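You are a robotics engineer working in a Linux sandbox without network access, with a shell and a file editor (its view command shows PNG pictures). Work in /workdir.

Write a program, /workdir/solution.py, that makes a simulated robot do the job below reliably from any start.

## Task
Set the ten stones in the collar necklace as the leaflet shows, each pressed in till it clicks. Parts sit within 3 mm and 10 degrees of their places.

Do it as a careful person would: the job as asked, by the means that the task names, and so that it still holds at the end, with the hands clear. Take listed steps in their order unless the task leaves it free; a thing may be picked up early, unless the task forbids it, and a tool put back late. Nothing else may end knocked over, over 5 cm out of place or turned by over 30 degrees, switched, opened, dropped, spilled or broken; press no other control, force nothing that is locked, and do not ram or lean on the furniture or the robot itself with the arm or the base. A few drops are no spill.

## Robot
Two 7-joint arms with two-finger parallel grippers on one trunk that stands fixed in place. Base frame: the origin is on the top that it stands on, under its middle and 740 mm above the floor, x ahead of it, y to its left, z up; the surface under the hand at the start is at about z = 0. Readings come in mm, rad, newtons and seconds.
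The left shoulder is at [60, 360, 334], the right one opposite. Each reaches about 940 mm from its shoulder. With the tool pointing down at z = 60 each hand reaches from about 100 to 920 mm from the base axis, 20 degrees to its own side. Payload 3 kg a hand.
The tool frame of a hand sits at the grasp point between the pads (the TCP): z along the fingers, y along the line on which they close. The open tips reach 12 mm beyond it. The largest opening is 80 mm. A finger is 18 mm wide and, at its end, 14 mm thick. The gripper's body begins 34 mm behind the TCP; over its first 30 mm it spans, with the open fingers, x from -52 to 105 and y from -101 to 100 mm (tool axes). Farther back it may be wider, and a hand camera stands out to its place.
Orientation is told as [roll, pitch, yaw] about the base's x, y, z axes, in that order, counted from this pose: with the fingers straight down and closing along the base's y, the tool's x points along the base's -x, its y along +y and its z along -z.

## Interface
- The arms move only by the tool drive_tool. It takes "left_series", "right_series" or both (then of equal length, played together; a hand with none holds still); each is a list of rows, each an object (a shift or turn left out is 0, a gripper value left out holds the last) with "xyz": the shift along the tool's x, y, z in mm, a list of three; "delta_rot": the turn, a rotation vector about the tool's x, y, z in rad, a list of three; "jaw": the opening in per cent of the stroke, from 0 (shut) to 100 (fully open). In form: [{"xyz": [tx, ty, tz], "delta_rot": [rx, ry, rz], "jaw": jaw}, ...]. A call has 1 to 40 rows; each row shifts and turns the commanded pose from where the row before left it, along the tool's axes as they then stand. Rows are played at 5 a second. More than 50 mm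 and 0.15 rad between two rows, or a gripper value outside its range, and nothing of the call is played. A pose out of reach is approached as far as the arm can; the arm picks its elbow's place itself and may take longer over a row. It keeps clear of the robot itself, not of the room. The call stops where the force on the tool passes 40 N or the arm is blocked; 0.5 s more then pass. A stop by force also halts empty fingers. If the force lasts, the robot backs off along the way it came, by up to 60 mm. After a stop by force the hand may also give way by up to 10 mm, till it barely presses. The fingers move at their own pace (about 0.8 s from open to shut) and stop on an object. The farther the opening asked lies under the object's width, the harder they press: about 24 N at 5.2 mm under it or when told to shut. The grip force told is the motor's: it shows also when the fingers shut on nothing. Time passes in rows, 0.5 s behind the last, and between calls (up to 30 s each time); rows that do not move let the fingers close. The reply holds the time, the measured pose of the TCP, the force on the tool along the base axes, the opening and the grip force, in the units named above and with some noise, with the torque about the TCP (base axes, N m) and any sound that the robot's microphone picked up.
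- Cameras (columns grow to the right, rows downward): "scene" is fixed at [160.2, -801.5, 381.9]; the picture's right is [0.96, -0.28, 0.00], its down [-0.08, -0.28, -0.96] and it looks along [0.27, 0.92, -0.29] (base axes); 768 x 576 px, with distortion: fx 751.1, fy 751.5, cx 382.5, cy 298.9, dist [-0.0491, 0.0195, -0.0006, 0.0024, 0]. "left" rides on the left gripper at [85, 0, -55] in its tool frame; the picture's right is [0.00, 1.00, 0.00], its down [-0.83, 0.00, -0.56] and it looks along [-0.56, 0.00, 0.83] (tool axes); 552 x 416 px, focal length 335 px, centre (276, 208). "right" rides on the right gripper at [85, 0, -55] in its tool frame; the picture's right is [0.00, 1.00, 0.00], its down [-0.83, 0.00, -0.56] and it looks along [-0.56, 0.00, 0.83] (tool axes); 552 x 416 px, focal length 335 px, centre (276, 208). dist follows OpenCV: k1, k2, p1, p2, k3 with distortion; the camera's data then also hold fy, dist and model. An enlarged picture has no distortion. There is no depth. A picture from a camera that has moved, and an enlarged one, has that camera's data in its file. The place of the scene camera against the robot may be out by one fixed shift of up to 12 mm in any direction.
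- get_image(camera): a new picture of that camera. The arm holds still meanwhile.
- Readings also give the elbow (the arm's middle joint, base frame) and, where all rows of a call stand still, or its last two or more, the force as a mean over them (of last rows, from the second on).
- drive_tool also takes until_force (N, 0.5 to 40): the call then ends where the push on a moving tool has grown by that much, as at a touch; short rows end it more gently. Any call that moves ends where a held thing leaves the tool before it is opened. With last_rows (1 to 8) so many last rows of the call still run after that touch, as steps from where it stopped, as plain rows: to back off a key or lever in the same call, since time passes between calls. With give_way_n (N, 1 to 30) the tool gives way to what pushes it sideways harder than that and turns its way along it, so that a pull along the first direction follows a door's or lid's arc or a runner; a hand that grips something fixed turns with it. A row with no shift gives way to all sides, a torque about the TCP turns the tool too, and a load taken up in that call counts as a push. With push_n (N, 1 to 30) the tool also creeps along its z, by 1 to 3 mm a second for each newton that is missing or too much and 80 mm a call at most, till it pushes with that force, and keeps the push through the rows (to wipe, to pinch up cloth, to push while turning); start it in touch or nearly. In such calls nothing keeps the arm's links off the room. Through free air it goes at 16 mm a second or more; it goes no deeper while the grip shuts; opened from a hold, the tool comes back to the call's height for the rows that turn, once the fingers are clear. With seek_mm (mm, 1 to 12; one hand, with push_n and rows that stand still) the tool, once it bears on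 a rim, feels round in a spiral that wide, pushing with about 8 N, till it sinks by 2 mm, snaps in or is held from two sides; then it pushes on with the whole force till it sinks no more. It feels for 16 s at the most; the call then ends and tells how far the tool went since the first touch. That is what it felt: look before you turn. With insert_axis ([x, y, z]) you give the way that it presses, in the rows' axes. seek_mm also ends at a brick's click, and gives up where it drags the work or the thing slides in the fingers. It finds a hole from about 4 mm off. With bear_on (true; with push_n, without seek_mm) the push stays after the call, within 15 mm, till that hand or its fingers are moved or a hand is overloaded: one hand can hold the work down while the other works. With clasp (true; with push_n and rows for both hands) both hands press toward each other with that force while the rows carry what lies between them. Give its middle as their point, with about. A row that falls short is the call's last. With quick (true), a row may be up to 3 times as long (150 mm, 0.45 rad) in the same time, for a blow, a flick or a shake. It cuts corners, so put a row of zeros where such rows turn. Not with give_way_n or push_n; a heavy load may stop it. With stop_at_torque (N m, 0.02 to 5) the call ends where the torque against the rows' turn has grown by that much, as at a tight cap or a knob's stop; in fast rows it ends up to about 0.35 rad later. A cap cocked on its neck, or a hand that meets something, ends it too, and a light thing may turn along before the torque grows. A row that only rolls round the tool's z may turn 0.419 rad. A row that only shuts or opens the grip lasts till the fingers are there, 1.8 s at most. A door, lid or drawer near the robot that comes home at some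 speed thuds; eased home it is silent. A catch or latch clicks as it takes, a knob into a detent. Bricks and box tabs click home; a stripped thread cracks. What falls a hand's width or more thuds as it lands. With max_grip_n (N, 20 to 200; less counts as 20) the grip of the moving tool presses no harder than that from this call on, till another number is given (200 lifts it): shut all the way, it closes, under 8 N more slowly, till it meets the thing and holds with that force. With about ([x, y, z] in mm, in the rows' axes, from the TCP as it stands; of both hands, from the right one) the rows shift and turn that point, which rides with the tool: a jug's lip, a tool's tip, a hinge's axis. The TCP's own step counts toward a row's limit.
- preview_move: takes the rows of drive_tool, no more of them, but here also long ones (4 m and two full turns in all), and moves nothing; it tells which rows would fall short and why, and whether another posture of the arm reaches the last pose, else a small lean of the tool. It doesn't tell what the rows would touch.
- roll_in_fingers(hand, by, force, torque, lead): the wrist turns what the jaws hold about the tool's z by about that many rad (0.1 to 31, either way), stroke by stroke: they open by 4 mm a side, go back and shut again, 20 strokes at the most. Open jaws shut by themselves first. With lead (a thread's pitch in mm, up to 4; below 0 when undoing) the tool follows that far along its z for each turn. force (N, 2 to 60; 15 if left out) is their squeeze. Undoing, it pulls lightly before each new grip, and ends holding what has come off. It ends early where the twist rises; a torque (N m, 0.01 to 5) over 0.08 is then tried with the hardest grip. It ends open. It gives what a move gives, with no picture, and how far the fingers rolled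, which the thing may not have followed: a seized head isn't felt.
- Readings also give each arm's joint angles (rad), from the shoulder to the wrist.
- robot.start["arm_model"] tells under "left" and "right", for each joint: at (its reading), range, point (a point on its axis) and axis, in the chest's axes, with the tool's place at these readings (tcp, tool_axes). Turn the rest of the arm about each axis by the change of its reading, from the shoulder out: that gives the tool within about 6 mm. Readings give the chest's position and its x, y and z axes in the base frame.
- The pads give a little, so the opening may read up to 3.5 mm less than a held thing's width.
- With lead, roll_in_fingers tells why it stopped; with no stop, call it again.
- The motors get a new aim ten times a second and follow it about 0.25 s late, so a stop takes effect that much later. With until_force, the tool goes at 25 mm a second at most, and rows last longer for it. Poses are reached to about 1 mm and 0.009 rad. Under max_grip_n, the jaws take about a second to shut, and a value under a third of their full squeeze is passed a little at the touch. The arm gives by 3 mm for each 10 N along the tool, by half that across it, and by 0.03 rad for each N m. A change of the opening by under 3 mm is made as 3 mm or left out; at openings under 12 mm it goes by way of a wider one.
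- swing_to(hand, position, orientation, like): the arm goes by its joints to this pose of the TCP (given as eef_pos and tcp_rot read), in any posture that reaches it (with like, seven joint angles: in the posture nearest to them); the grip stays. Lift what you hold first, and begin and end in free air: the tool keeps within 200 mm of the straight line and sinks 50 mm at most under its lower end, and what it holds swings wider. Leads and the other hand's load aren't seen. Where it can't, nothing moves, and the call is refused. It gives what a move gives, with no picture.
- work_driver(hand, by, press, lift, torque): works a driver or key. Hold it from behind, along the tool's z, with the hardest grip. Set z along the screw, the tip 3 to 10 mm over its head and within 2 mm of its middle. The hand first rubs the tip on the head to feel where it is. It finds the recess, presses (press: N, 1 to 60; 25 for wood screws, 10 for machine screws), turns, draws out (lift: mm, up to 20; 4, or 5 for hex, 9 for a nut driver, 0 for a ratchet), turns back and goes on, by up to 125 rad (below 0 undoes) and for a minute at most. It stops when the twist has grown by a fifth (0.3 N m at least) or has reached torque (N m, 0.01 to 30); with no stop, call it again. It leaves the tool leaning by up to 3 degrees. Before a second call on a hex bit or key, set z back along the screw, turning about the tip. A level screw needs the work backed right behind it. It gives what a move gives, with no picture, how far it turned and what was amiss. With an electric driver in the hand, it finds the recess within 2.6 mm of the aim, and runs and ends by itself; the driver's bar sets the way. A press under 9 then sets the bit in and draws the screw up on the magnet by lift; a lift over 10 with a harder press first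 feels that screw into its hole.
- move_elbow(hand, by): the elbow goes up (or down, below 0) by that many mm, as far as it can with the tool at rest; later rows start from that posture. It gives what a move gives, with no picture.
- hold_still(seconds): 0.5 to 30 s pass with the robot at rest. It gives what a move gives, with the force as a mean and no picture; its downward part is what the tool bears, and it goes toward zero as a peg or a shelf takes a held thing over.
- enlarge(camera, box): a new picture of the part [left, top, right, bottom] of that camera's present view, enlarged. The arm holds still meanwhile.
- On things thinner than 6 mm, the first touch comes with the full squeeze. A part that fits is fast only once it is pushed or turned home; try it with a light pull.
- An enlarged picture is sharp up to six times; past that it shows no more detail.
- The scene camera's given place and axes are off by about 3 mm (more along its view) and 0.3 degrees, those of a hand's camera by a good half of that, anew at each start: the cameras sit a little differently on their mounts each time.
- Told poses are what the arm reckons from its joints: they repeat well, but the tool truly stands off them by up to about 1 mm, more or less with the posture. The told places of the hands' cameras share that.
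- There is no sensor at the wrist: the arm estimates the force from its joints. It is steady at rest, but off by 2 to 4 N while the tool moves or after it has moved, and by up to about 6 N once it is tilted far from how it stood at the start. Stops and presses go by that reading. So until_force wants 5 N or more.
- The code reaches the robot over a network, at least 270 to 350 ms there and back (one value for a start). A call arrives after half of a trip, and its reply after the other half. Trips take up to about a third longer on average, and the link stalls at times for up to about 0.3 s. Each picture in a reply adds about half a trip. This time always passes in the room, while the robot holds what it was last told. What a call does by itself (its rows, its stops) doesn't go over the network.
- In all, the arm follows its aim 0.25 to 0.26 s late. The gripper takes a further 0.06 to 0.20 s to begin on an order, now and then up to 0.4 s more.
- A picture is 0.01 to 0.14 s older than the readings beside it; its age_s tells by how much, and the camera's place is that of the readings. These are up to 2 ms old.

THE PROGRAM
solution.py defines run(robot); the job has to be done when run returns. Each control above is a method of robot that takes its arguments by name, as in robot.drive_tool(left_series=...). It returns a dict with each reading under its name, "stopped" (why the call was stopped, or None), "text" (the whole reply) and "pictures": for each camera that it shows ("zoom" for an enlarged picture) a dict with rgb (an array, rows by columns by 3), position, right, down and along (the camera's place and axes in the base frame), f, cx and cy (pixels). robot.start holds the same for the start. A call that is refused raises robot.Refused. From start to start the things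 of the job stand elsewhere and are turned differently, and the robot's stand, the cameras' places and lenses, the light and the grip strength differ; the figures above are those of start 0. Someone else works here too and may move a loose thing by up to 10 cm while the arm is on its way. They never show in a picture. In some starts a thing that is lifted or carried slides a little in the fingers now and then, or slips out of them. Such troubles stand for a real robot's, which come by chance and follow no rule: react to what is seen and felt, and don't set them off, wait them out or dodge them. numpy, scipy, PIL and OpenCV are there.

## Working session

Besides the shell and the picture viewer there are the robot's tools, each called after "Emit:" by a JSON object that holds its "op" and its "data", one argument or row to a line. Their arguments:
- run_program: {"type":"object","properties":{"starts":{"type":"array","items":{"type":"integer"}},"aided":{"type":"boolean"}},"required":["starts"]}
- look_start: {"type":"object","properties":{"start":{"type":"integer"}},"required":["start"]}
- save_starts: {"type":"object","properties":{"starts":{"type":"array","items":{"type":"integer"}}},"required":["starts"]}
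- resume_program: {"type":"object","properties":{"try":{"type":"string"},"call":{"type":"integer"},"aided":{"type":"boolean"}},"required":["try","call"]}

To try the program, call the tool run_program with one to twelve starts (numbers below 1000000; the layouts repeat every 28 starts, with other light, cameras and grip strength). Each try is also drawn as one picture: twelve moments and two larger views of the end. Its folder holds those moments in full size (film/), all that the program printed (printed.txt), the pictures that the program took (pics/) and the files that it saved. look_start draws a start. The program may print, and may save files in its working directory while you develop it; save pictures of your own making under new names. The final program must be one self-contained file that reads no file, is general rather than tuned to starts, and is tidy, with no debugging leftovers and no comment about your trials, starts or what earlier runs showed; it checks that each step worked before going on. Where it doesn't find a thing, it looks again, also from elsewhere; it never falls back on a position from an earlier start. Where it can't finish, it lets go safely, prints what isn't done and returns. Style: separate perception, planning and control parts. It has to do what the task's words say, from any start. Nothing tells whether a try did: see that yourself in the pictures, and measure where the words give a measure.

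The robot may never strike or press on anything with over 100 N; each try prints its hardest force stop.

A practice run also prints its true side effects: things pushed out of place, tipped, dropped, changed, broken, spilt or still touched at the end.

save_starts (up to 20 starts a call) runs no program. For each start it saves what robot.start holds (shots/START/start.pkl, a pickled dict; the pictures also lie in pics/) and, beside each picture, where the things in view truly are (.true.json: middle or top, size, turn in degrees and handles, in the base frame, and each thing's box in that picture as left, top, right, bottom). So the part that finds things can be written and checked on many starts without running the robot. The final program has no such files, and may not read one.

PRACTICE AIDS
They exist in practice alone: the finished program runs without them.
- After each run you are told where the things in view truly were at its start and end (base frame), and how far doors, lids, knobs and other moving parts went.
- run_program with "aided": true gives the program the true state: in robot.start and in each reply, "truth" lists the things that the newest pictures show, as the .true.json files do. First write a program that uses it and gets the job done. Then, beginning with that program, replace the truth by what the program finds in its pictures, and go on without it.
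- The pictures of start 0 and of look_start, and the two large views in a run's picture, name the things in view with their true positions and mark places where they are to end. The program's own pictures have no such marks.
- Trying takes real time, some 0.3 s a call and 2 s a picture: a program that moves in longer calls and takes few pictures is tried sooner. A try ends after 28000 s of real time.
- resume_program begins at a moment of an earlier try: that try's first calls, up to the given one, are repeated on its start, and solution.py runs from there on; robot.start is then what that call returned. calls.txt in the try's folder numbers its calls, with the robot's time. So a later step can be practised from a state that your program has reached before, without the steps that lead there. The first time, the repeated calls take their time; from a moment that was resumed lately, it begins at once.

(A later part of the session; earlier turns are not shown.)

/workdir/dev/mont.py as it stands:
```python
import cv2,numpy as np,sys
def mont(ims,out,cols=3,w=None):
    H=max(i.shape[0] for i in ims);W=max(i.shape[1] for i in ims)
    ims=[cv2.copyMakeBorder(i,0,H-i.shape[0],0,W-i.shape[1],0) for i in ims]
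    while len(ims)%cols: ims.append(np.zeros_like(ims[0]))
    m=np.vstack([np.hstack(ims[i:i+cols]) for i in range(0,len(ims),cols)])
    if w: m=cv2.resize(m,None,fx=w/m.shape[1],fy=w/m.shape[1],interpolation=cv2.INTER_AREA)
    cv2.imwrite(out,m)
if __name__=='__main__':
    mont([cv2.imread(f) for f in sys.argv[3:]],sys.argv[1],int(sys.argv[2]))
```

```bash
cd /workdir && ls . src dev runs && wc -l src/*.py dev/rec.py && cat dev/build.sh dev/rec.py dev/viz.py
```

```text
.:
dev
pics
runs
shots
solution.py
src
start0

dev:
P.json
a.png
b.png
build.sh
cal_collar.py
cal_stone.py
col.py
geo.py
lib0.py
lib1.py
m2.py
mont.py
rec.py
sheet.py
sheet0.png
sheet12.png
sheet18.png
sheet24.png
sheet6.png
t1.py
t2.py
t3.py
t4.py
t5.py
t6.py
viz.py
x1.py
x2.py

runs:
002_start1
004_start9
005_start9
006_start9
007_start9
008_start9
009_start9
010_start9
011_start3
011_start9
012_start3
012_start9

src:
a_shapes.py
b_vision.py
c_stones.py
d_plan.py
e_arm.py
f_task.py
  213 src/a_shapes.py
  277 src/b_vision.py
  146 src/c_stones.py
  282 src/d_plan.py
  142 src/e_arm.py
  377 src/f_task.py
   39 dev/rec.py
 1476 total
cd /workdir; cat src/[a-f]_*.py $1 dev/rec.py > solution.py; python3 -c "import solution"


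# ---- development only
import pickle as _pk, time as _time, traceback as _tb
_LOG=[];_T=[0,0]
def note(*a):
    print(f"[{_T[0]:3d} {_T[1]:5.0f}]",*a)
class _Rec:
    def __init__(s,r): s._r=r;s.start=r.start;s.Refused=r.Refused;s._last=r.start
    def __getattr__(s,n):
        def f(**k):
            r=getattr(s._r,n)(**k)
            if n!='preview_move': _T[0]+=1
            if 't' in r: _T[1]=r['t'];s._last={a:b for a,b in r.items() if a!='pictures'}
            if r.get('stopped') or r.get('heard'): note('   >>',r.get('stopped') or '',r.get('heard',''))
            if n=='preview_move' and 'short' in r['text']: note('   pv',r['text'][10:110])
            for c,p in (r.get('pictures') or {}).items():
                _LOG.append(dict(n=_T[0],cam=k.get('camera'),pic={a:(b if a!='rgb' else cv2.imencode('.png',b)[1]) for a,b in p.items()},reading={a:b for a,b in s._last.items() if a not in('pictures','text')},truth=r.get('truth'),who=[f.name for f in _tb.extract_stack()][-5:-1]))
            return r
        return f
_CALLS=[]
def _wrap(name):
    fn=globals()[name]
    def g(*a,**k):
        out=fn(*a,**k)
        if isinstance(a[0],View): _CALLS.append(dict(fn=name,pic=len(_LOG)-1,pose=a[0].pose,gap=a[0].gap,args=[x if isinstance(x,(str,float,int,list,tuple,np.ndarray)) and not(isinstance(x,list) and x and isinstance(x[0],Bezel)) else BEZELS.index(x) if isinstance(x,Bezel) else None for x in a[1:]],out=out.pose if isinstance(out,Stone) else out))
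        return out
    globals()[name]=g
for _n in ('measure_lying','measure_held','refit_collar','is_seated'):
    if _n in globals(): _wrap(_n)
_run=run
def run(robot):
    np.set_printoptions(suppress=True,linewidth=200)
    t0=_time.time();c0=_time.process_time()
    try: _run(_Rec(robot))
    except Exception: print(_tb.format_exc())
    finally:
        _pk.dump(dict(log=_LOG,calls=_CALLS),open('log.pkl','wb'))
        print('#'*2000,'real',round(_time.time()-t0),'cpu',round(_time.process_time()-c0))
import sys,pickle,cv2,numpy as np
sys.path.insert(0,'/workdir');sys.path.insert(0,'/workdir/dev')
import solution as S
from mont import mont
np.set_printoptions(suppress=True,linewidth=200,precision=3)
def bgr(pic):
    r=pic['rgb']
    if r.ndim<3: r=cv2.imdecode(r,cv2.IMREAD_COLOR)
    return np.ascontiguousarray(r[...,::-1])
def decode(pic):
    p=dict(pic)
    if p['rgb'].ndim<3: p['rgb']=cv2.imdecode(p['rgb'],cv2.IMREAD_COLOR)
    return p
def dots(im,px,col=(0,255,0),k=1,r=1):
    for u,v in px:
        if abs(u)<1e4 and abs(v)<1e4: cv2.circle(im,(int((u*k-.5)*16),int((v*k-.5)*16)),int(r*16),col,-1,cv2.LINE_AA,4)
    return im
def up(im,k): return cv2.resize(im,None,fx=k,fy=k,interpolation=cv2.INTER_CUBIC)
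def load(run,start="*"):
    import glob
    f=sorted(glob.glob(f'/workdir/runs/{int(run):03d}_start{start}/log.pkl'))[0]
    return pickle.load(open(f,'rb'))
def label(im,t,col=(255,255,255)):
    cv2.putText(im,t,(4,16),0,0.55,(0,0,0),3);cv2.putText(im,t,(4,16),0,0.55,col,1);return im
def view_of(D,c):
    v=S.View(decode(D['log'][c['pic']]['pic']),gap=c['gap']);v.pose=c['pose'];return v
def overlay(v,pic,cut,pose,k=2,win=.3):
    im=up(bgr(pic),k);T=S.inverse(v.pose)@pose
    pts,d=S.StoneEdges(cut)(S.inverse(T)[:3,3],win)
    dots(im,v.pixels(S.transform(T,pts)),k=k,r=1.5);m=S.match_edges(v,T,pts,d,win);dots(im,m[1],(0,0,255),k=k,r=1.5);return im
```

```bash
cd /workdir && cat src/a_shapes.py src/b_vision.py
```

```text
"""Set the ten stones of the collar necklace as its leaflet shows.

The hand cameras find the collar, the leaflet's stand and the stones. Each stone is picked up,
measured in the fingers, lowered into its bezel and pressed till it clicks.

Lengths are in mm, angles in rad, forces in N. A "frame" is a 4x4 matrix. A "station" is a pose of
a hand written as [x, y, z, lean about x, lean about y, yaw], with a yaw that does not wrap.
"""
from dataclasses import dataclass

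import cv2
import numpy as np
from scipy.optimize import least_squares
from scipy.spatial import ConvexHull
from scipy.spatial.transform import Rotation


class Trouble(Exception):
    """A step did not work."""


# ======================================================================================
# Geometry
# ======================================================================================

FINGERS_DOWN = np.diag([-1.0, 1.0, -1.0])


def frame(position=(0, 0, 0), turn=(0, 0, 0)):
    """A frame from a position and a rotation vector or matrix."""
    result = np.eye(4)
    result[:3, :3] = turn if np.ndim(turn) == 2 else Rotation.from_rotvec(turn).as_matrix()
    result[:3, 3] = position
    return result


def flat_frame(x, y, z, yaw):
    return frame((x, y, z), (0, 0, yaw))


def inverse(pose):
    return frame(-pose[:3, :3].T @ pose[:3, 3], pose[:3, :3].T)


def transform(pose, points):
    return np.asarray(points, float) @ pose[:3, :3].T + pose[:3, 3]


def nudged(pose, change):
    """The frame shifted and turned about its own origin, along the axes that it is given in."""
    return frame(pose[:3, 3] + change[:3], Rotation.from_rotvec(change[3:]).as_matrix() @ pose[:3, :3])


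def turn_between(first, second):
    return Rotation.from_matrix(first[:3, :3].T @ second[:3, :3]).as_rotvec()


def yaw_of(pose):
    return np.arctan2(pose[1, 0], pose[0, 0])


def tilt_of(pose):
    return np.arccos(np.clip(pose[2, 2], -1, 1))


def wrapped(angle, period=2 * np.pi):
    return (angle + period / 2) % period - period / 2


def distance(first, second):
    """How far apart two places are, seen from above."""
    return np.hypot(first[0] - second[0], first[1] - second[1])


def heading(angle):
    return np.stack([np.cos(angle), np.sin(angle)], -1)


def unit(vectors):
    return vectors / np.maximum(np.linalg.norm(vectors, axis=-1, keepdims=True), 1e-9)


def at_height(points, z):
    return np.column_stack([points, np.full(len(points), float(z))])


def grown(polygon, margin):
    """A convex, anticlockwise polygon with each side moved outward."""
    sides = unit(np.roll(polygon, -1, 0) - polygon)
    after = np.column_stack([sides[:, 1], -sides[:, 0]])
    before = np.roll(after, 1, 0)
    return polygon + margin * (after + before) / (1 + (after * before).sum(1))[:, None]


def rectangle(x0, x1, y0, y1):
    return np.array([[x0, y0], [x1, y0], [x1, y1], [x0, y1]], float)


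def station_frame(station):
    turn = Rotation.from_rotvec([station[3], station[4], 0]) * Rotation.from_rotvec([0, 0, station[5]])
    return frame(station[:3], turn.as_matrix() @ FINGERS_DOWN)


def frame_station(pose, near_yaw):
    """The station of a hand's frame, with the yaw that is nearest to the given one."""
    upright = pose[:3, :3] @ FINGERS_DOWN
    lean = unit(np.cross([0, 0, 1], upright[:, 2])) * tilt_of(upright)
    yaw = yaw_of(Rotation.from_rotvec(-lean).as_matrix() @ upright)
    return np.r_[pose[:3, 3], lean[:2], near_yaw + wrapped(yaw - near_yaw)]


def raised(station, by):
    return station + [0, 0, by, 0, 0, 0]


def at_level(station, z):
    return raised(station, z - station[2])


# ======================================================================================
# The parts, and where the leaflet puts them
# ======================================================================================

STONE_FOOT, STONE_SEAM, STONE_GIRDLE, STONE_SHOULDER, STONE_TOP = 1.0, 6.4, 11.67, 14.15, 16.0


class Cut:
    """A stone's shape: a gold foot under a coloured gem. Its origin is under the foot."""

    def __init__(self, outline, symmetry, centre=0.0, table=(0.53, 15.4)):
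        self.outline = np.array(outline, float)
        self.symmetry = symmetry
        self.middle = np.array([centre, 0, STONE_TOP / 2])
        gem, centre = grown(self.outline, -0.2), self.middle[:2]
        self.foot = at_height(self.outline, STONE_FOOT)
        self.seam, self.girdle = at_height(gem, STONE_SEAM), at_height(gem, STONE_GIRDLE)
        shoulder = at_height(centre + ((gem + np.roll(gem, 1, 0)) / 2 - centre) * 0.835, STONE_SHOULDER)
        self.table = at_height(centre + (gem - centre) * table[0], table[1])
        self.gem = ConvexHull(np.vstack([self.seam, self.girdle, shoulder, self.table]))


_DOZEN = heading(np.arange(12) * np.pi / 6)
ROUND = Cut(8.5 * _DOZEN, 12)
OVAL = Cut(_DOZEN * [14, 10.5], 2)
SQUARE = Cut([[9, -6], [9, 6], [6, 9], [-6, 9], [-9, 6], [-9, -6], [-6, -9], [6, -9]], 4,
             table=(0.555, 15.8))
PEAR = Cut(np.vstack([[[18.5, -1.2], [18.5, 1.2]], 9.5 * _DOZEN[2:11]]), 1, centre=4.1)
CUTS = {"purple": PEAR, "red": OVAL, "green": SQUARE, "pink": ROUND, "yellow": ROUND, "blue": ROUND}

# The collar's frame lies on the bench under the middle of the neck; x points to the neck's opening.
PAD_TOP, BEZEL_FLOOR, PLATE_TOP, BEZEL_RIM = 20.0, 23.0, 22.6, 27.0
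PAD = rectangle(-159, 89, -118, 118)
PAD_BRACKETS = [rectangle(48, 80, 118, 146), rectangle(48, 80, -146, -118)]
NECK_CLAMPS = [rectangle(27, 41, 54, 94), rectangle(27, 41, -94, -54), rectangle(56, 78, -42, 42)]
NECK_RADIUS, PLATE_RADIUS = 66.0, 101.0
PLATE_LOBE = np.array([[-70, -55], [-70, 55], [-104, 43], [-125, 25], [-131, 0], [-125, -25], [-104, -43]])
BEZEL_WALL, BEZEL_MOUTH, BEZEL_OUTSIDE, CHAMFER_DEPTH = 0.6, 1.55, 2.9, 1.35
LEAFLET_WIDTH, LEAFLET_HEIGHT, LEAFLET_SLOPE = 420.0, 265.0, np.radians(63)


@dataclass(frozen=True)
class Bezel:
    colour: str
    x: float
    y: float

    @property
    def cut(self):
        return CUTS[self.colour]

    @property
    def seat(self):
        """The frame of a stone that is set here, in the collar's frame."""
        return frame((self.x, self.y, BEZEL_FLOOR))

    def seats(self, collar):
        """All the frames, in the base frame, in which its stone fits."""
        count = self.cut.symmetry
        return [collar @ self.seat @ flat_frame(0, 0, 0, 2 * np.pi * k / count) for k in range(count)]

    def outline(self, margin):
        return grown(self.cut.outline, margin) + [self.x, self.y]

    def __str__(self):
        side = "left" if self.y > 0 else "right" if self.y < 0 else "middle"
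        return f"{side} {self.colour} stone"


# In the order of the leaflet's steps; pairs by their distance from the neck's middle and their angle.
BEZELS = [Bezel("purple", -138.0, 0.0), Bezel("red", -88.0, 0.0)] + [
    Bezel(colour, -radius * np.cos(np.radians(degrees)), side * radius * np.sin(np.radians(degrees)))
    for colour, radius, degrees in [("pink", 123, 17), ("green", 88, 25), ("yellow", 88, 72), ("blue", 88, 49)]
    for side in (1, -1)]

# The hand, in its tool frame.
FINGER_TIP, FINGER_WIDTH, FINGER_THICKNESS, FULL_OPENING = 12.0, 18.0, 14.0, 80.0
CAMERA_IN_TOOL = frame((85, 0, -55), unit(np.array([[0, 1, 0], [-0.827, 0, -0.562], [-0.562, 0, 0.827]])).T)


@dataclass(eq=False)
class Stone:
    """A loose stone, as last seen. Of one that is only sighted, the pose gives just the place."""
    colour: str
    pose: np.ndarray
    measured: bool = True

    @property
    def cut(self):
        return CUTS[self.colour]

    @property
    def middle(self):
        return transform(self.pose, self.cut.middle)

# ======================================================================================
# Perception: pictures and edge fitting
# ======================================================================================

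class View:
    """A picture with its camera. The mount corrects the told place of a hand's camera."""

    def __init__(self, picture, mount=np.eye(4), gap=None):
        rgb = np.ascontiguousarray(picture["rgb"])
        self.f, self.centre = picture["f"], np.array([picture["cx"], picture["cy"]])
        if "dist" in picture:
            lens = np.array([[self.f, 0, self.centre[0]], [0, self.f, self.centre[1]], [0, 0, 1]])
            rgb = cv2.undistort(rgb, lens, np.asarray(picture["dist"], float))
        self.size = np.array(rgb.shape[1::-1])
        self.log = np.log(cv2.GaussianBlur(rgb.astype(np.float32), (0, 0), 0.7) + 8)
        axes = np.column_stack([picture[name] for name in ("right", "down", "along")])
        self.pose = frame(picture["position"], Rotation.from_matrix(axes).as_matrix()) @ mount
        self.gap = gap

    def pixels(self, in_camera):
        return self.centre + self.f * in_camera[..., :2] / np.maximum(in_camera[..., 2:], 1.0)

    def project(self, points):
        return self.pixels(transform(inverse(self.pose), points))

    def on_level(self, pixel, z):
        """Where the ray through a pixel meets the level z."""
        ray = self.pose[:3, :3] @ np.r_[(pixel - self.centre) / self.f, 1]
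        return self.pose[:3, 3] + ray * (z - self.pose[2, 3]) / min(ray[2], -1e-3)

    def scale_at(self, point):
        """Pixels per mm."""
        return self.f / np.linalg.norm(point - self.pose[:3, 3])

    def shows(self, in_camera, border=3):
        """Which points lie in the picture and are not hidden by the camera's own fingers."""
        pixels = self.pixels(in_camera)
        inside = ((pixels > border) & (pixels < self.size - border)).all(-1) & (in_camera[..., 2] > 1)
        if self.gap is None:
            return inside
        eye = CAMERA_IN_TOOL[:3, 3]
        rays = in_camera @ CAMERA_IN_TOOL[:3, :3].T
        front = eye + rays * (FINGER_WIDTH / 2 - eye[0]) / np.minimum(rays[..., :1], -1e-3)
        sideways, along = np.abs(front[..., 1]) - self.gap / 2, front[..., 2]
        flare = np.maximum(-along - 3, 0)
        hidden = (along < FINGER_TIP + 2) & (sideways > -2 - 0.3 * flare) & (sideways < 18 + 1.5 * flare)
        return inside & ~(hidden & (np.linalg.norm(in_camera, axis=-1) > np.linalg.norm(front - eye, axis=-1)))

    def sample(self, pixels):
        where = (pixels - 0.5).astype(np.float32)
        return cv2.remap(self.log, where[..., 0], where[..., 1], cv2.INTER_LINEAR, borderMode=cv2.BORDER_REPLICATE)


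def edge_samples(starts, ends, spacing):
    """Points along line pieces, clear of the corners, and the line's direction at each."""
    points, directions = [np.zeros((0, 3))], [np.zeros((0, 3))]
    for start, end in zip(starts, ends):
        count = max(int(np.linalg.norm(end - start) / spacing), 1)
        points.append(start + np.outer((np.arange(count) + 1) / (count + 1), end - start))
        directions.append(np.tile(unit(end - start), (count, 1)))
    return np.vstack(points), np.vstack(directions)


def match_edges(view, to_camera, points, directions, window):
    """Look across each model edge, by up to window mm, for the strongest step in the picture.

    Gives the model points that found one, the pixels found, the normals there (scaled to turn
    pixels into mm) and how many points were in sight.
    """
    in_camera = transform(to_camera, points)
    scale = view.f / np.median(in_camera[:, 2])
    reach = max(window * scale, 1.5) + 1
    seen = view.shows(in_camera, reach + 3)
    if not seen.any():
        return points[:0], np.zeros((0, 2)), np.zeros((0, 2)), 0
    points, pixels = points[seen], view.pixels(in_camera[seen])
    along = unit(view.pixels(transform(to_camera, points + 0.1 * directions[seen])) - pixels)
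    across = along[:, ::-1] * [1, -1]
    offsets = np.arange(-np.ceil(reach), np.ceil(reach) + 0.1, 0.5)
    line = pixels[:, None] + offsets[:, None] * across[:, None]
    profile = np.mean([view.sample(line + shift * along[:, None]) for shift in (-2, -1, 0, 1, 2)], 0)
    profile = np.exp(profile / 2)
    steps = np.linalg.norm(profile[:, 4:] - profile[:, :-4], axis=-1)
    best = steps.argmax(1)
    found = (best > 0) & (best < steps.shape[1] - 1) & (steps.max(1) > 0.25)
    rows, best = np.nonzero(found)[0], best[found]
    before, peak, after = (steps[rows, best + k] for k in (-1, 0, 1))
    offset = offsets[best + 2] + 0.25 * (before - after) / (before - 2 * peak + after - 1e-9)
    return points[rows], pixels[rows] + offset[:, None] * across[rows], across[rows] / scale, len(points)


def fit_edges(views, placement, edges, spread, windows, start=None):
    """Fit a model to the edges in some views.

    placement(change, view) takes the model to that view's camera, edges(eye, window) lists the
    model's edges that show from there, and spread is how far each entry of change may be from 0.
    Gives the change and the share of the edge points that lie on an edge of the pictures.
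    """
    spread = np.asarray(spread, float)
    change = np.zeros(len(spread)) if start is None else start
    for window in windows:
        matches = []
        for view in views:
            to_camera = placement(change, view)
            matches.append(match_edges(view, to_camera, *edges(inverse(to_camera)[:3, 3], window), window))

        def misses(trial):
            return np.concatenate([
                ((view.pixels(transform(placement(trial, view), points)) - pixels) * normals).sum(1)
                for view, (points, pixels, normals, _) in zip(views, matches)])

        noise = max(window / 4, 0.1)
        for _ in range(4):
            miss = misses(change)
            slopes = np.column_stack([(misses(change + step) - miss) / 1e-3 for step in np.diag(spread * 1e-3)])
            weights = 0.25 / (noise ** 2 + miss ** 2)
            normal = slopes.T @ (slopes * weights[:, None]) + np.eye(len(spread))
            change = change - spread * np.linalg.solve(normal, slopes.T @ (weights * miss) + change / spread)
    in_sight = sum(match[3] for match in matches)
    return change, (np.abs(misses(change)) < 2 * noise).sum() / max(in_sight, 20)


# ======================================================================================
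# Perception: the collar and the leaflet
# ======================================================================================

MAP_STEP = 2.0
MAP_X, MAP_Y = np.arange(0, 800, MAP_STEP), np.arange(-600, 600, MAP_STEP)


def from_above(view, z):
    """The view laid on the level z (rows along x, columns along y), and which cells it shows."""
    cells = np.stack(np.broadcast_arrays(MAP_X[:, None], MAP_Y, z), -1)
    in_camera = transform(inverse(view.pose), cells)
    return view.sample(view.pixels(in_camera)), view.shows(in_camera)


def best_placement(respond, yaws):
    """The place and yaw where respond(yaw), a map of scores, is highest; and that score."""
    best = None
    for yaw in yaws:
        _, score, _, (column, row) = cv2.minMaxLoc(respond(yaw))
        if best is None or score > best[1]:
            best = flat_frame(MAP_X[row], MAP_Y[column], 0, yaw), score
    return best


def stencil(yaw, radius):
    """Coordinates of a square of map cells, in a frame at its middle that is turned by yaw."""
    steps = np.arange(-radius, radius + 1, MAP_STEP)
    x, y = np.meshgrid(steps, steps, indexing="ij")
    return x * np.cos(yaw) + y * np.sin(yaw), y * np.cos(yaw) - x * np.sin(yaw)


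def on_plate(x, y):
    """Whether points of the collar's frame lie over its gold plate."""
    radius = np.hypot(x, y)
    lobe = (radius < 132) & (x < 0) & (np.abs(y) < 52 + 0.45 * (x + 86))
    covered = (radius > NECK_RADIUS) & (((radius < PLATE_RADIUS) & (x < -8)) | (lobe & (radius > 90)))
    for bezel in BEZELS:
        covered = covered | (np.hypot(x - bezel.x, y - bezel.y) < 12)
    return covered


def on_pad(x, y, margin=0.0):
    (x0, y0), (x1, y1) = PAD[0] - margin, PAD[2] + margin
    return (x > x0) & (x < x1) & (y > y0) & (y < y1)


def find_collar(view):
    """The collar's rough frame, from its bright shape on the dark pad; None if it is not in view."""
    colours, shown = from_above(view, PLATE_TOP)
    warmth = np.where(shown, colours[..., 0] - 0.5 * colours[..., 2], 0).astype(np.float32)
    warmth[~shown] = np.median(warmth[shown])

    def respond(yaw):
        x, y = stencil(yaw, 200)
        gold = on_plate(x, y)
        dark = on_pad(x, y) & ~gold
        return cv2.filter2D(warmth, -1, (gold / gold.sum() - dark / dark.sum()).astype(np.float32))

    pose, _ = best_placement(respond, np.radians(np.arange(-180, 180, 6)))
    pose, contrast = best_placement(respond, yaw_of(pose) + np.radians(np.arange(-5, 6)))
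    return pose if contrast > 0.5 else None


def find_leaflet(views):
    """The frame of the middle of the leaflet's bottom edge, x pointing behind it; or None."""
    rises, counts = 0.0, 0.0
    for view in views:
        colours, shown = from_above(view, 0.0)
        near, far = colours[:-4], colours[4:]
        paper = far[..., 0] - far[..., 2] < 0.45
        rise = np.clip(far[..., 2] - near[..., 2], -0.3, 0.9) * paper * (near[..., 0] - near[..., 2] > 0.35)
        shown = shown[:-4] & shown[4:]
        rises = rises + np.pad(rise * shown, ((2, 2), (0, 0)))
        counts = counts + np.pad(shown, ((2, 2), (0, 0)))
    rises = (rises / np.maximum(counts, 1)).astype(np.float32)

    def respond(yaw):
        x, y = stencil(yaw, LEAFLET_WIDTH / 2)
        edge = np.maximum(1 - np.abs(x) / 4, 0) * (np.abs(y) < LEAFLET_WIDTH / 2)
        return cv2.filter2D(rises, -1, (edge / edge.sum()).astype(np.float32))

    pose, score = best_placement(respond, np.radians(np.arange(-40, 40.5, 1)))
    return pose if score > 0.35 else None


class CollarEdges:
    """The edges of the collar in its own frame: for a wide search those against the dark pad, for a
    narrow one those of the plate and of the given (empty) bezels."""

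    def __init__(self, bezels):
        def ring(polygon, z, spacing=1.6, beyond=0.0):
            corners = at_height(polygon, z)
            points, directions = edge_samples(corners, np.roll(corners, -1, 0), spacing)
            wanted = np.hypot(*points[:, :2].T) > beyond
            return points[wanted], directions[wanted]

        def arc(radius, degrees, sense):
            out = heading(np.radians(degrees))
            return at_height(radius * out, PLATE_TOP), at_height(sense * out[:, ::-1] * [-1, 1], 0)

        # Each part shows while the eye lies outside of it by so much, from and to, for each mm of height.
        self.pad = [(*ring(PAD, PAD_TOP, 8), -np.inf, 0.0)]
        arcs = [(*arc(NECK_RADIUS, np.arange(100, 261, 2), -1), -np.inf, 0.3),
                (*arc(PLATE_RADIUS, np.r_[117:147:1.5, 214:244:1.5], 1), -np.inf, 0.3)]
        self.outline, self.detail = list(arcs), list(arcs)
        for bezel in bezels:
            radius, outside = np.hypot(bezel.x, bezel.y), bezel.outline(BEZEL_OUTSIDE)
            if radius > PLATE_RADIUS:
                self.outline += [(*ring(outside, BEZEL_RIM, 1.2, radius), -np.inf, 0.0),
                                 (*ring(outside, PAD_TOP + 1, 1.2, radius), 0.0, 0.3)]
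            for margin, z, least, most in [(BEZEL_OUTSIDE, BEZEL_RIM, 0.2, np.inf),
                                           (BEZEL_MOUTH, BEZEL_RIM, -np.inf, 0.5),
                                           (BEZEL_WALL, BEZEL_RIM - CHAMFER_DEPTH, -np.inf, 0.4),
                                           (BEZEL_WALL, BEZEL_FLOOR, -np.inf, -0.3)]:
                self.detail.append((*ring(bezel.outline(margin), z), least, most))

    def __call__(self, eye, window):
        parts = self.outline + self.pad if window > 4 else self.outline if window > 0.8 else self.detail
        shown = []
        for points, directions, least, most in parts:
            to_eye = eye - points
            outside = (to_eye[:, 0] * directions[:, 1] - to_eye[:, 1] * directions[:, 0]) / to_eye[:, 2]
            shown.append(np.hstack([points, directions])[(outside > least) & (outside < most)])
        return np.hsplit(np.vstack(shown), 2)


def calibrate(wide_views, close_views, rough):
    """The collar's frame and the camera's mount, from views of one hand turned different ways."""
    def parts(change):
        return nudged(rough, np.r_[change[:2], 0, 0, 0, change[2]]), frame(change[3:6], change[6:])

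    def placement(change, view):
        collar, mount = parts(change)
        return inverse(view.pose @ mount) @ collar

    edges, spread = CollarEdges(BEZELS), [8, 8, 0.05] + [2.5] * 3 + [0.004] * 3
    change, _ = fit_edges(wide_views, placement, edges, spread, (9, 6, 4, 3, 2))
    change, share = fit_edges(close_views, placement, edges, spread, (2, 1.2, 0.6, 0.5, 0.4), change)
    note("calibration share", round(share, 2))
    if share < 0.4:
        raise Trouble("the collar's edges are not where they were expected")
    return parts(change)


def refit_collar(view, collar, bezels, about):
    """The collar's frame as one close view shows it, given a frame that is nearly right."""
    def moved(change):
        return nudged(frame(about), change) @ frame(-about) @ collar

    change, share = fit_edges([view], lambda change, view: inverse(view.pose) @ moved(change),
                              CollarEdges(bezels), [0.5] * 3 + [0.002] * 3, (0.8, 0.6, 0.5))
    return moved(change), share
```

```bash
cd /workdir && cat src/c_stones.py src/d_plan.py
```

```text
# ======================================================================================
# Perception: the stones
# ======================================================================================

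SUPPORT_DIRECTIONS = heading(np.arange(48) * np.pi / 24)


def colour_mask(view, colour):
    """Which pixels have a stone's colour, judged by the ratios of red and blue to green."""
    red, blue = view.log[..., 0] - view.log[..., 1], view.log[..., 2] - view.log[..., 1]
    mask = {"green": lambda: (red < -0.22) & (blue < 0.1),
            "blue": lambda: (blue > 0.27) & (red < 0.12),
            "purple": lambda: (blue > 0.2) & (red > 0.15) & (blue > 0.65 * red),
            "pink": lambda: (red + blue > 0.36) & (red > 0.2) & (red < 1.15) & (blue > -0.08) & (blue < 0.8 * red),
            "red": lambda: (red > 0.5) & (red + blue > 0.45) & (blue < 0.3 * red),
            "yellow": lambda: (blue < -0.95) & (red < 0.45)}[colour]()
    return cv2.morphologyEx(mask.astype(np.uint8), cv2.MORPH_OPEN, np.ones((3, 3), np.uint8))


def colour_patches(view, colour, z):
    """Stone-sized patches of a colour: their places on the level z, and their outlines."""
    mask = colour_mask(view, colour)
    redness = view.log[..., 0] - view.log[..., 1]
    patches = []
    for contour in cv2.findContours(mask, cv2.RETR_EXTERNAL, cv2.CHAIN_APPROX_NONE)[0]:
        hull = cv2.convexHull(contour)
        pixel, radius = cv2.minEnclosingCircle(hull)
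        place = view.on_level(np.add(pixel, 0.5), z)
        scale = view.scale_at(place)
        if not (5 < (radius + 0.5) / scale < 21 and cv2.contourArea(hull) / scale ** 2 > 50):
            continue
        inside = cv2.drawContours(np.zeros_like(mask), [hull], 0, 1, -1) > 0
        if colour not in ("red", "pink") or (np.percentile(redness[inside], 75) > 1.0) == (colour == "red"):
            patches.append((place, hull[:, 0] + 0.5))
    return patches


def sightings(view, colour, level_at):
    """The places where a view shows something like a stone of that colour, on the pad or beside it."""
    places = []
    for on_pad_level, _ in colour_patches(view, colour, PAD_TOP + STONE_GIRDLE):
        pixel = view.project(on_pad_level)
        places.append(view.on_level(pixel, level_at(on_pad_level) + STONE_GIRDLE))
    return places


def fit_outline(view, cut, outline, guess, spread):
    """Fit the coloured part of a stone to a patch's outline. Gives its frame and the miss in mm."""
    measured = (outline @ SUPPORT_DIRECTIONS.T).max(0) + 0.5
    scale = view.scale_at(guess[:3, 3])
    to_camera = inverse(view.pose)
    spread = np.asarray(spread, float)

    def misses(change):
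        pixels = view.pixels(transform(to_camera @ nudged(guess, change * spread), cut.gem.points))
        return ((pixels @ SUPPORT_DIRECTIONS.T).max(0) - measured) / scale

    def residuals(change):
        miss = misses(change) / 0.3
        return np.r_[miss / (1 + miss ** 2) ** 0.25, change]

    change = least_squares(residuals, np.zeros(6), method="lm", max_nfev=200).x
    return nudged(guess, change * spread), np.abs(misses(change)).mean()


def spun(pose, cut, count):
    """A stone's frame turned about its middle to so many different-looking yaws."""
    return [pose @ frame(cut.middle, (0, 0, yaw)) @ frame(-cut.middle)
            for yaw in np.arange(count) * 2 * np.pi / cut.symmetry / count]


class StoneEdges:
    """The edges of a stone that show from an eye: its rings and the outline of its crown."""

    def __init__(self, cut, foot_shows=True):
        self.cut = cut
        self.rings = [cut.seam, cut.girdle] + [cut.foot] * foot_shows

    def __call__(self, eye, window):
        gem, outline = self.cut.gem, self.cut.outline
        facing = gem.equations @ np.r_[eye, 1] > 0
        faces, corners = np.nonzero(facing[:, None] & ~facing[gem.neighbors])
        ends = gem.points[np.array([gem.simplices[faces, (corners + k) % 3] for k in (1, 2)])]
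        pieces = [ends[:, (ends[..., 2] > STONE_SEAM).all(0)]]
        sides, to_eye = unit(np.roll(outline, -1, 0) - outline), unit(eye[:2] - outline)
        front = to_eye[:, 0] * sides[:, 1] - to_eye[:, 1] * sides[:, 0] > 0.3
        pieces += [np.stack([ring, np.roll(ring, -1, 0)])[:, front] for ring in self.rings]
        if window < 0.5 and eye[2] > STONE_TOP:
            pieces.append(np.stack([self.cut.table, np.roll(self.cut.table, -1, 0)]))
        return edge_samples(*np.concatenate(pieces, 1), 0.8)


def fit_stone_edges(view, cut, pose, spread, foot_shows=True):
    """Refine a stone's frame on its edges. Gives the frame and the share of edges that were found."""
    change, share = fit_edges([view], lambda change, view: inverse(view.pose) @ nudged(pose, change),
                              StoneEdges(cut, foot_shows), spread, (1.2, 0.8, 0.5, 0.3, 0.25))
    return nudged(pose, change), share


def nearest_patch(view, colour, place, within):
    patches = [patch for patch in colour_patches(view, colour, place[2]) if distance(patch[0], place) < within]
    return min(patches, key=lambda patch: distance(patch[0], place), default=None)


def measure_lying(view, colour, place, level):
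    """The stone of that colour that stands upright near a place on the given level; or None."""
    cut = CUTS[colour]
    patch = nearest_patch(view, colour, np.r_[place[:2], level + STONE_GIRDLE], 22)
    if patch is None:
        return None
    centre, outline = patch
    upright = frame(np.r_[centre[:2] - cut.middle[:2], level])
    pose, miss = min((fit_outline(view, cut, outline, guess, [10, 10, 0.3, 0.005, 0.005, 2])
                      for guess in spun(upright, cut, max(8 // cut.symmetry, 2))), key=lambda fit: fit[1])
    fine, share = fit_stone_edges(view, cut, pose, [1.5, 1.5, 0.1, 0.005, 0.005, 0.15])
    note("lying", colour, pose[:3, 3].round(1), np.degrees(yaw_of(pose)).round(1), round(miss, 2), "fine", (fine - pose)[:3, 3].round(1), np.degrees(turn_between(pose, fine)).round(1), round(share, 2))
    if share > 0.35:
        pose = fine
    return Stone(colour, flat_frame(*pose[:2, 3], level, yaw_of(pose))) if miss < 0.3 or share > 0.5 else None


def measure_held(view, colour, expected):
    """The frame of the stone between the fingers; or None if it does not show clearly."""
    cut, spread = CUTS[colour], [1.5, 1.5, 1.5, 0.05, 0.05, 0.15]
    guesses = [expected]
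    patch = nearest_patch(view, colour, transform(expected, [0, 0, STONE_GIRDLE]), 20)
    if patch is not None:
        guesses += [fit_outline(view, cut, patch[1], guess, [3, 3, 1.0, 0.1, 0.1, 0.3])[0]
                    for guess in spun(expected, cut, max(8 // cut.symmetry, 2))]
    fits = [fit_stone_edges(view, cut, guess, spread) for guess in guesses]
    pose, share = max(fits, key=lambda fit: fit[1])
    note("held", colour, (pose - expected)[:3, 3].round(2), np.degrees(turn_between(expected, pose)).round(1), np.round([fit[1] for fit in fits], 2))
    return pose if share > 0.45 else None


def is_seated(view, bezel, collar):
    """Whether a close view shows the right stone sitting level in a bezel."""
    seat = collar @ bezel.seat
    pose, share = fit_stone_edges(view, bezel.cut, seat, [0.7, 0.7, 0.7, 0.03, 0.03, 0.1], foot_shows=False)
    pixels = view.project(transform(seat, np.vstack([bezel.cut.girdle, bezel.cut.table])))
    gem = cv2.fillConvexPoly(np.zeros(view.size[::-1], np.uint8), cv2.convexHull(pixels.astype(np.int32)), 1)
    coloured = colour_mask(view, bezel.colour)[gem > 0].sum() / max(gem.sum(), 1)
    note("seated", bezel, (pose - seat)[:3, 3].round(2), np.degrees(turn_between(seat, pose)).round(1), round(share, 2), round(coloured, 2))
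    return (coloured > 0.35 and share > 0.2 and np.linalg.norm((pose - seat)[:3, 3]) < 2.5
            and np.linalg.norm(turn_between(seat, pose)[:2]) < 0.1)


# ======================================================================================
# Planning: reach and clearance
# ======================================================================================

SIDES = {"left": 1, "right": -1}
SHOULDERS = {"left": (60.0, 360.0), "right": (60.0, -360.0)}
WRIST_RANGE = (-3.55, 1.98)
TRAVEL_LEVEL, HIGH_LEVEL = 72.0, 330.0
GRIP_HEIGHT = STONE_SEAM + FINGER_TIP


def wrist_angle(hand, station):
    """About where the last joint stands at a station."""
    x, y = station[:2] - SHOULDERS[hand]
    return SIDES[hand] * (station[5] - np.arctan2(y, x))


def wound(hand, pose):
    """The station of a frame with the winding that suits the wrist, or None if none does."""
    station = frame_station(pose, 0.0)
    angle = wrist_angle(hand, station)
    middle = np.mean(WRIST_RANGE)
    station[5] += SIDES[hand] * (middle + wrapped(angle - middle) - angle)
    return station if WRIST_RANGE[0] < wrist_angle(hand, station) < WRIST_RANGE[1] else None


class Kinematics:
    """An arm's joints, from the robot's own model of them."""

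    def __init__(self, start, hand):
        model = start["arm_model"][hand]
        self.hand = hand
        self.chest = frame(start["chest position"], np.transpose(start["chest axes"]))
        self.readings, self.ranges = np.array(model["at"]), np.array(model["range"])
        self.points, self.axes = np.array(model["point"]), unit(np.array(model["axis"]))
        self.tool = frame(model["tcp"], Rotation.from_matrix(np.transpose(model["tool_axes"])).as_matrix())

    def forward(self, joints):
        """The tool's frame, and a point and the direction of each joint's axis."""
        turns = Rotation.from_rotvec(self.axes * (joints - self.readings)[:, None]).as_matrix()
        link, points, axes = self.chest, [], []
        for point, axis, turn in zip(self.points, self.axes, turns):
            points.append(transform(link, point))
            axes.append(link[:3, :3] @ axis)
            link = link @ frame(point - turn @ point, turn)
        return link @ self.tool, np.array(points), np.array(axes)

    def posture(self, station):
        """The joint angles for a station with the elbow upright, or None if it is out of reach."""
        goal, wrist = station_frame(station), wrist_angle(self.hand, station)
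        joints = np.array([wrist - SIDES[self.hand] * station[5], 0, 0, 2.4, 0, 0.8, wrist])
        free = [0, 1, 3, 4, 5, 6]
        for _ in range(25):
            tool, points, axes = self.forward(joints)
            miss = np.r_[(goal - tool)[:3, 3] / 300, tool[:3, :3] @ turn_between(tool, goal)]
            if np.linalg.norm(miss) < 1e-3:
                within = (joints > self.ranges[:, 0] + 0.05) & (joints < self.ranges[:, 1] - 0.05)
                return joints if within.all() else None
            slopes = np.hstack([np.cross(axes, tool[:3, 3] - points) / 300, axes])[free].T
            step = np.linalg.solve(slopes.T @ slopes + 1e-4 * np.eye(6), slopes.T @ miss)
            joints[free] += step * min(1, 0.5 / np.abs(step).max())
        return None


def box_points(x0, x1, y0, y1, z0, z1, spacing=15.0):
    axes = [np.linspace(low, high, int(abs(high - low) / spacing) + 2)
            for low, high in ((x0, x1), (y0, y1), (z0, z1))]
    return np.stack(np.meshgrid(*axes), -1).reshape(-1, 3)


HAND_BODY = np.vstack([box_points(-52, 35, -101, 101, -34, -110), box_points(35, 105, -25, 25, -34, -75),
                       box_points(-62, 62, -62, 62, -110, -260)])
FINGER_SPAN = box_points(-FINGER_WIDTH / 2, FINGER_WIDTH / 2, -35, 35, -34, FINGER_TIP)


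def finger_points(opening):
    half = box_points(-FINGER_WIDTH / 2, FINGER_WIDTH / 2, opening / 2, opening / 2 + FINGER_THICKNESS,
                      FINGER_TIP - 8, FINGER_TIP, spacing=4.0)
    return np.vstack([half, half * [1, -1, 1]])


def prism_gap(points, polygon, top):
    """About how far points stay off an upright, convex prism."""
    sides = unit(np.roll(polygon, -1, 0) - polygon)
    offsets = points[:, None, :2] - polygon
    outside = (offsets[..., 0] * sides[:, 1] - offsets[..., 1] * sides[:, 0]).max(1)
    return np.maximum(outside, points[:, 2] - top).min()


def steps_between(start, end, longest_shift, largest_turn):
    count = int(np.ceil(max(np.linalg.norm((end - start)[:3]) / longest_shift,
                            np.linalg.norm((end - start)[3:]) / largest_turn, 1)))
    return [start + (end - start) * (k + 1) / count for k in range(count)]


class Bench:
    """What is known of the bench, and how far a hand stays off it."""

    def __init__(self, collar, leaflet):
        self.collar, self.leaflet = collar, leaflet
        self.loose, self.filled = [], []

    @property
    def neck(self):
        """The free, level place on the pad in the middle of the neck."""
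        return transform(self.collar, [-12, 0, PAD_TOP])

    @property
    def empty(self):
        return [bezel for bezel in BEZELS if bezel not in self.filled]

    def level_at(self, place):
        x, y, _ = transform(inverse(self.collar), np.r_[place[:2], 0])
        return PLATE_TOP if on_plate(x, y) else PAD_TOP if on_pad(x, y) else 0.0

    def may_hold_stone(self, place):
        """Whether a place is on this job's part of the bench, and neither a set stone nor a picture."""
        behind, sideways, _ = transform(inverse(self.leaflet), place)
        if behind > 0 and abs(sideways) < LEAFLET_WIDTH / 2 + behind:
            return False
        x, y, _ = transform(inverse(self.collar), place)
        return (behind < 120 and abs(place[1]) < 500
                and all(distance((x, y), bezel.cut.middle[:2] + (bezel.x, bezel.y)) > 12 for bezel in self.filled))

    def leaflet_gap(self, points, width=LEAFLET_WIDTH):
        behind, sideways, up = transform(inverse(self.leaflet), points).T
        off_face = up * np.cos(LEAFLET_SLOPE) - behind * np.sin(LEAFLET_SLOPE)
        return np.max([off_face, up - LEAFLET_HEIGHT, np.abs(sideways) - width / 2 - 15], 0).min()

    def floor_gap(self, points):
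        """How far points stay off the bench's top, the pad, the plate and the bezels' rims."""
        points = transform(inverse(self.collar), points)
        prisms = [(PAD, PAD_TOP)] + [(bezel.outline(BEZEL_OUTSIDE), BEZEL_RIM) for bezel in BEZELS]
        over_plate = points[on_plate(*points[:, :2].T), 2] - PLATE_TOP
        return min(points[:, 2].min(), over_plate.min(initial=np.inf), *(prism_gap(points, *prism) for prism in prisms))

    def fixture_gap(self, points):
        """How far points stay off the clamps and the stones that are set."""
        points = transform(inverse(self.collar), points)
        prisms = [(bracket, 9.0) for bracket in PAD_BRACKETS] + [(clamp, 36.0) for clamp in NECK_CLAMPS]
        prisms += [(bezel.outline(0), BEZEL_FLOOR + STONE_TOP) for bezel in self.filled]
        return min(prism_gap(points, *prism) for prism in prisms)

    def stone_gap(self, points, but=None):
        gaps = [np.inf]
        for stone in self.loose:
            if stone is not but:
                corners = transform(stone.pose, np.vstack([stone.cut.foot, stone.cut.gem.points]))
                gaps.append(prism_gap(points, corners[ConvexHull(corners[:, :2]).vertices, :2], corners[:, 2].max()))
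        return min(gaps)

    def body_gap(self, station):
        pose = station_frame(station)
        body = transform(pose, HAND_BODY)
        low = body[body[:, 2] < 60]
        gaps = [self.leaflet_gap(body), self.leaflet_gap(transform(pose, FINGER_SPAN))]
        if len(low):
            gaps += [self.fixture_gap(low), self.floor_gap(low), self.stone_gap(low)]
        return min(gaps)

    def back_row_gap(self, station):
        """How far the hand stays in front of the row that the leaflet and the stock stand in."""
        return self.leaflet_gap(transform(station_frame(station), HAND_BODY), width=np.inf)

    def finger_gap(self, station, opening, but=None):
        """How far the fingertips stay off the things beside them; below 0 if they would touch down."""
        points = transform(station_frame(station), finger_points(opening))
        if self.floor_gap(points) < 1.0:
            return -1.0
        return min(self.fixture_gap(points), self.stone_gap(points, but), self.leaflet_gap(points))

    def is_clear(self, path):
        """Whether the hand's body stays off the bench's things along a list of stations."""
        return all(self.body_gap(station) > 2 for start, end in zip(path, path[1:])
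                   for station in steps_between(start, end, 25, 0.15))


def routes(start, end, hub):
    """Ways from one station to another: up, across and down; straight, or turning over the hub."""
    for least in (TRAVEL_LEVEL, 170.0):
        leave, arrive = at_level(start, max(start[2], least)), at_level(end, max(end[2], least))
        yield [start, leave, arrive, end]
        yield [start, leave, np.r_[hub[:2], leave[2:]], np.r_[hub[:2], arrive[2:]], arrive, end]


def viewing_station(target, yaw, reach):
    """The station with the fingers down at which the camera looks at a target from so far."""
    pose = station_frame([0, 0, 0, 0, 0, yaw])
    return np.r_[target - transform(pose @ CAMERA_IN_TOOL, [0, 0, reach]), 0, 0, yaw]


def crowding(hand, station):
    """A cost for poses that bring the hand close to the robot's own column or shoulders."""
    outline = transform(station_frame(station), HAND_BODY)[:, :2]
    cost = max(320 - distance(station, SHOULDERS[hand]), 0) / 25
    for place, radius in [((0, 0), 75), (SHOULDERS["left"], 115), (SHOULDERS["right"], 115)]:
        cost += max(radius - np.linalg.norm(outline - place, axis=1).min(), 0) / 8
    return cost


# ======================================================================================
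# Planning: grips and settings
# ======================================================================================

@dataclass
class Grip:
    """A way to take a stone. The fingers close across the direction angle of its own frame."""
    hand: str
    angle: float
    lean: np.ndarray
    station: np.ndarray
    width: float
    opening: float
    cost: float


def grip_across(cut, angle):
    """For fingers that close across the direction angle of a stone's own frame: the point between
    their contacts, the stone's width there, and how far the contacts are from facing each other."""
    along, across = cut.outline @ heading(angle), cut.outline @ heading(angle + np.pi / 2)
    first, second = along[across > across.max() - 0.3], along[across < across.min() + 0.3]
    skew = max(first.min() - second.max(), second.min() - first.max(), 0)
    middle = heading(angle) * (first.mean() + second.mean()) / 2
    return middle + heading(angle + np.pi / 2) * (across.max() + across.min()) / 2, np.ptp(across), skew


def make_grip(bench, stone, hand, angle, lean):
    """That grip on an upright stone, or None if there is no room for it."""
    middle, width, skew = grip_across(stone.cut, angle)
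    slant = np.linalg.norm(lean)
    position = transform(stone.pose, np.r_[middle, GRIP_HEIGHT + 4 * slant])
    station = wound(hand, station_frame(np.r_[position, lean, yaw_of(stone.pose) + angle]))
    if station is None:
        return None
    body_room = bench.body_gap(station)
    if body_room < 3:
        return None
    opening = next((width + extra for extra in (14, 10, 6)
                    if bench.finger_gap(station, width + extra, stone) > 1 + extra / 5), None)
    if opening is None:
        return None
    cost = 0.5 * skew + 0.15 * (width - 17) + 12 * slant + 0.2 * (14 - opening + width)
    cost += 0.2 * max(15 - min(body_room, bench.back_row_gap(station)), 0)
    cost += 0.4 * abs(wrist_angle(hand, station) + 0.2) + max(-SIDES[hand] * position[1], 0) / 120
    return Grip(hand, angle, lean, station, width, opening, cost + crowding(hand, station))


def plan_settings(bench, hand, places, in_tool, width):
    """Stations that bring a held stone to one of some frames, with their costs, best first."""
    options = []
    for place in places:
        station = wound(hand, place @ inverse(in_tool))
        if station is None:
            continue
        room = bench.finger_gap(station, width + 5)
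        if room > 0.8 and bench.body_gap(station) > 5:
            cost = 0.5 * abs(station[5] + 0.4 * SIDES[hand]) + 0.4 * max(5 - room, 0)
            options.append((cost, station))
    return sorted(options, key=lambda option: option[0])


def plan_grips(bench, stone, bezel):
    """Ways to take an upright stone for a bezel, best first."""
    grips, known_settings = [], {}
    for angle in np.radians(np.arange(0, 360, 7.5)):
        leans = [np.zeros(2)]
        if abs(wrapped(yaw_of(stone.pose) + angle - yaw_of(bench.leaflet))) < 0.6:
            leans.append(-0.17 * bench.leaflet[:2, 1])
        for lean in leans:
            for hand in SIDES:
                grip = make_grip(bench, stone, hand, angle, lean)
                if grip is None:
                    continue
                key = hand, round(wrapped(angle, 2 * np.pi / stone.cut.symmetry), 3), lean.any()
                if key not in known_settings:
                    in_tool = inverse(station_frame(grip.station)) @ stone.pose
                    known_settings[key] = plan_settings(bench, hand, bezel.seats(bench.collar), in_tool, grip.width)
                grip.cost += known_settings[key][0][0] if known_settings[key] else 6.0
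                grips.append(grip)
    return sorted(grips, key=lambda grip: grip.cost)
```

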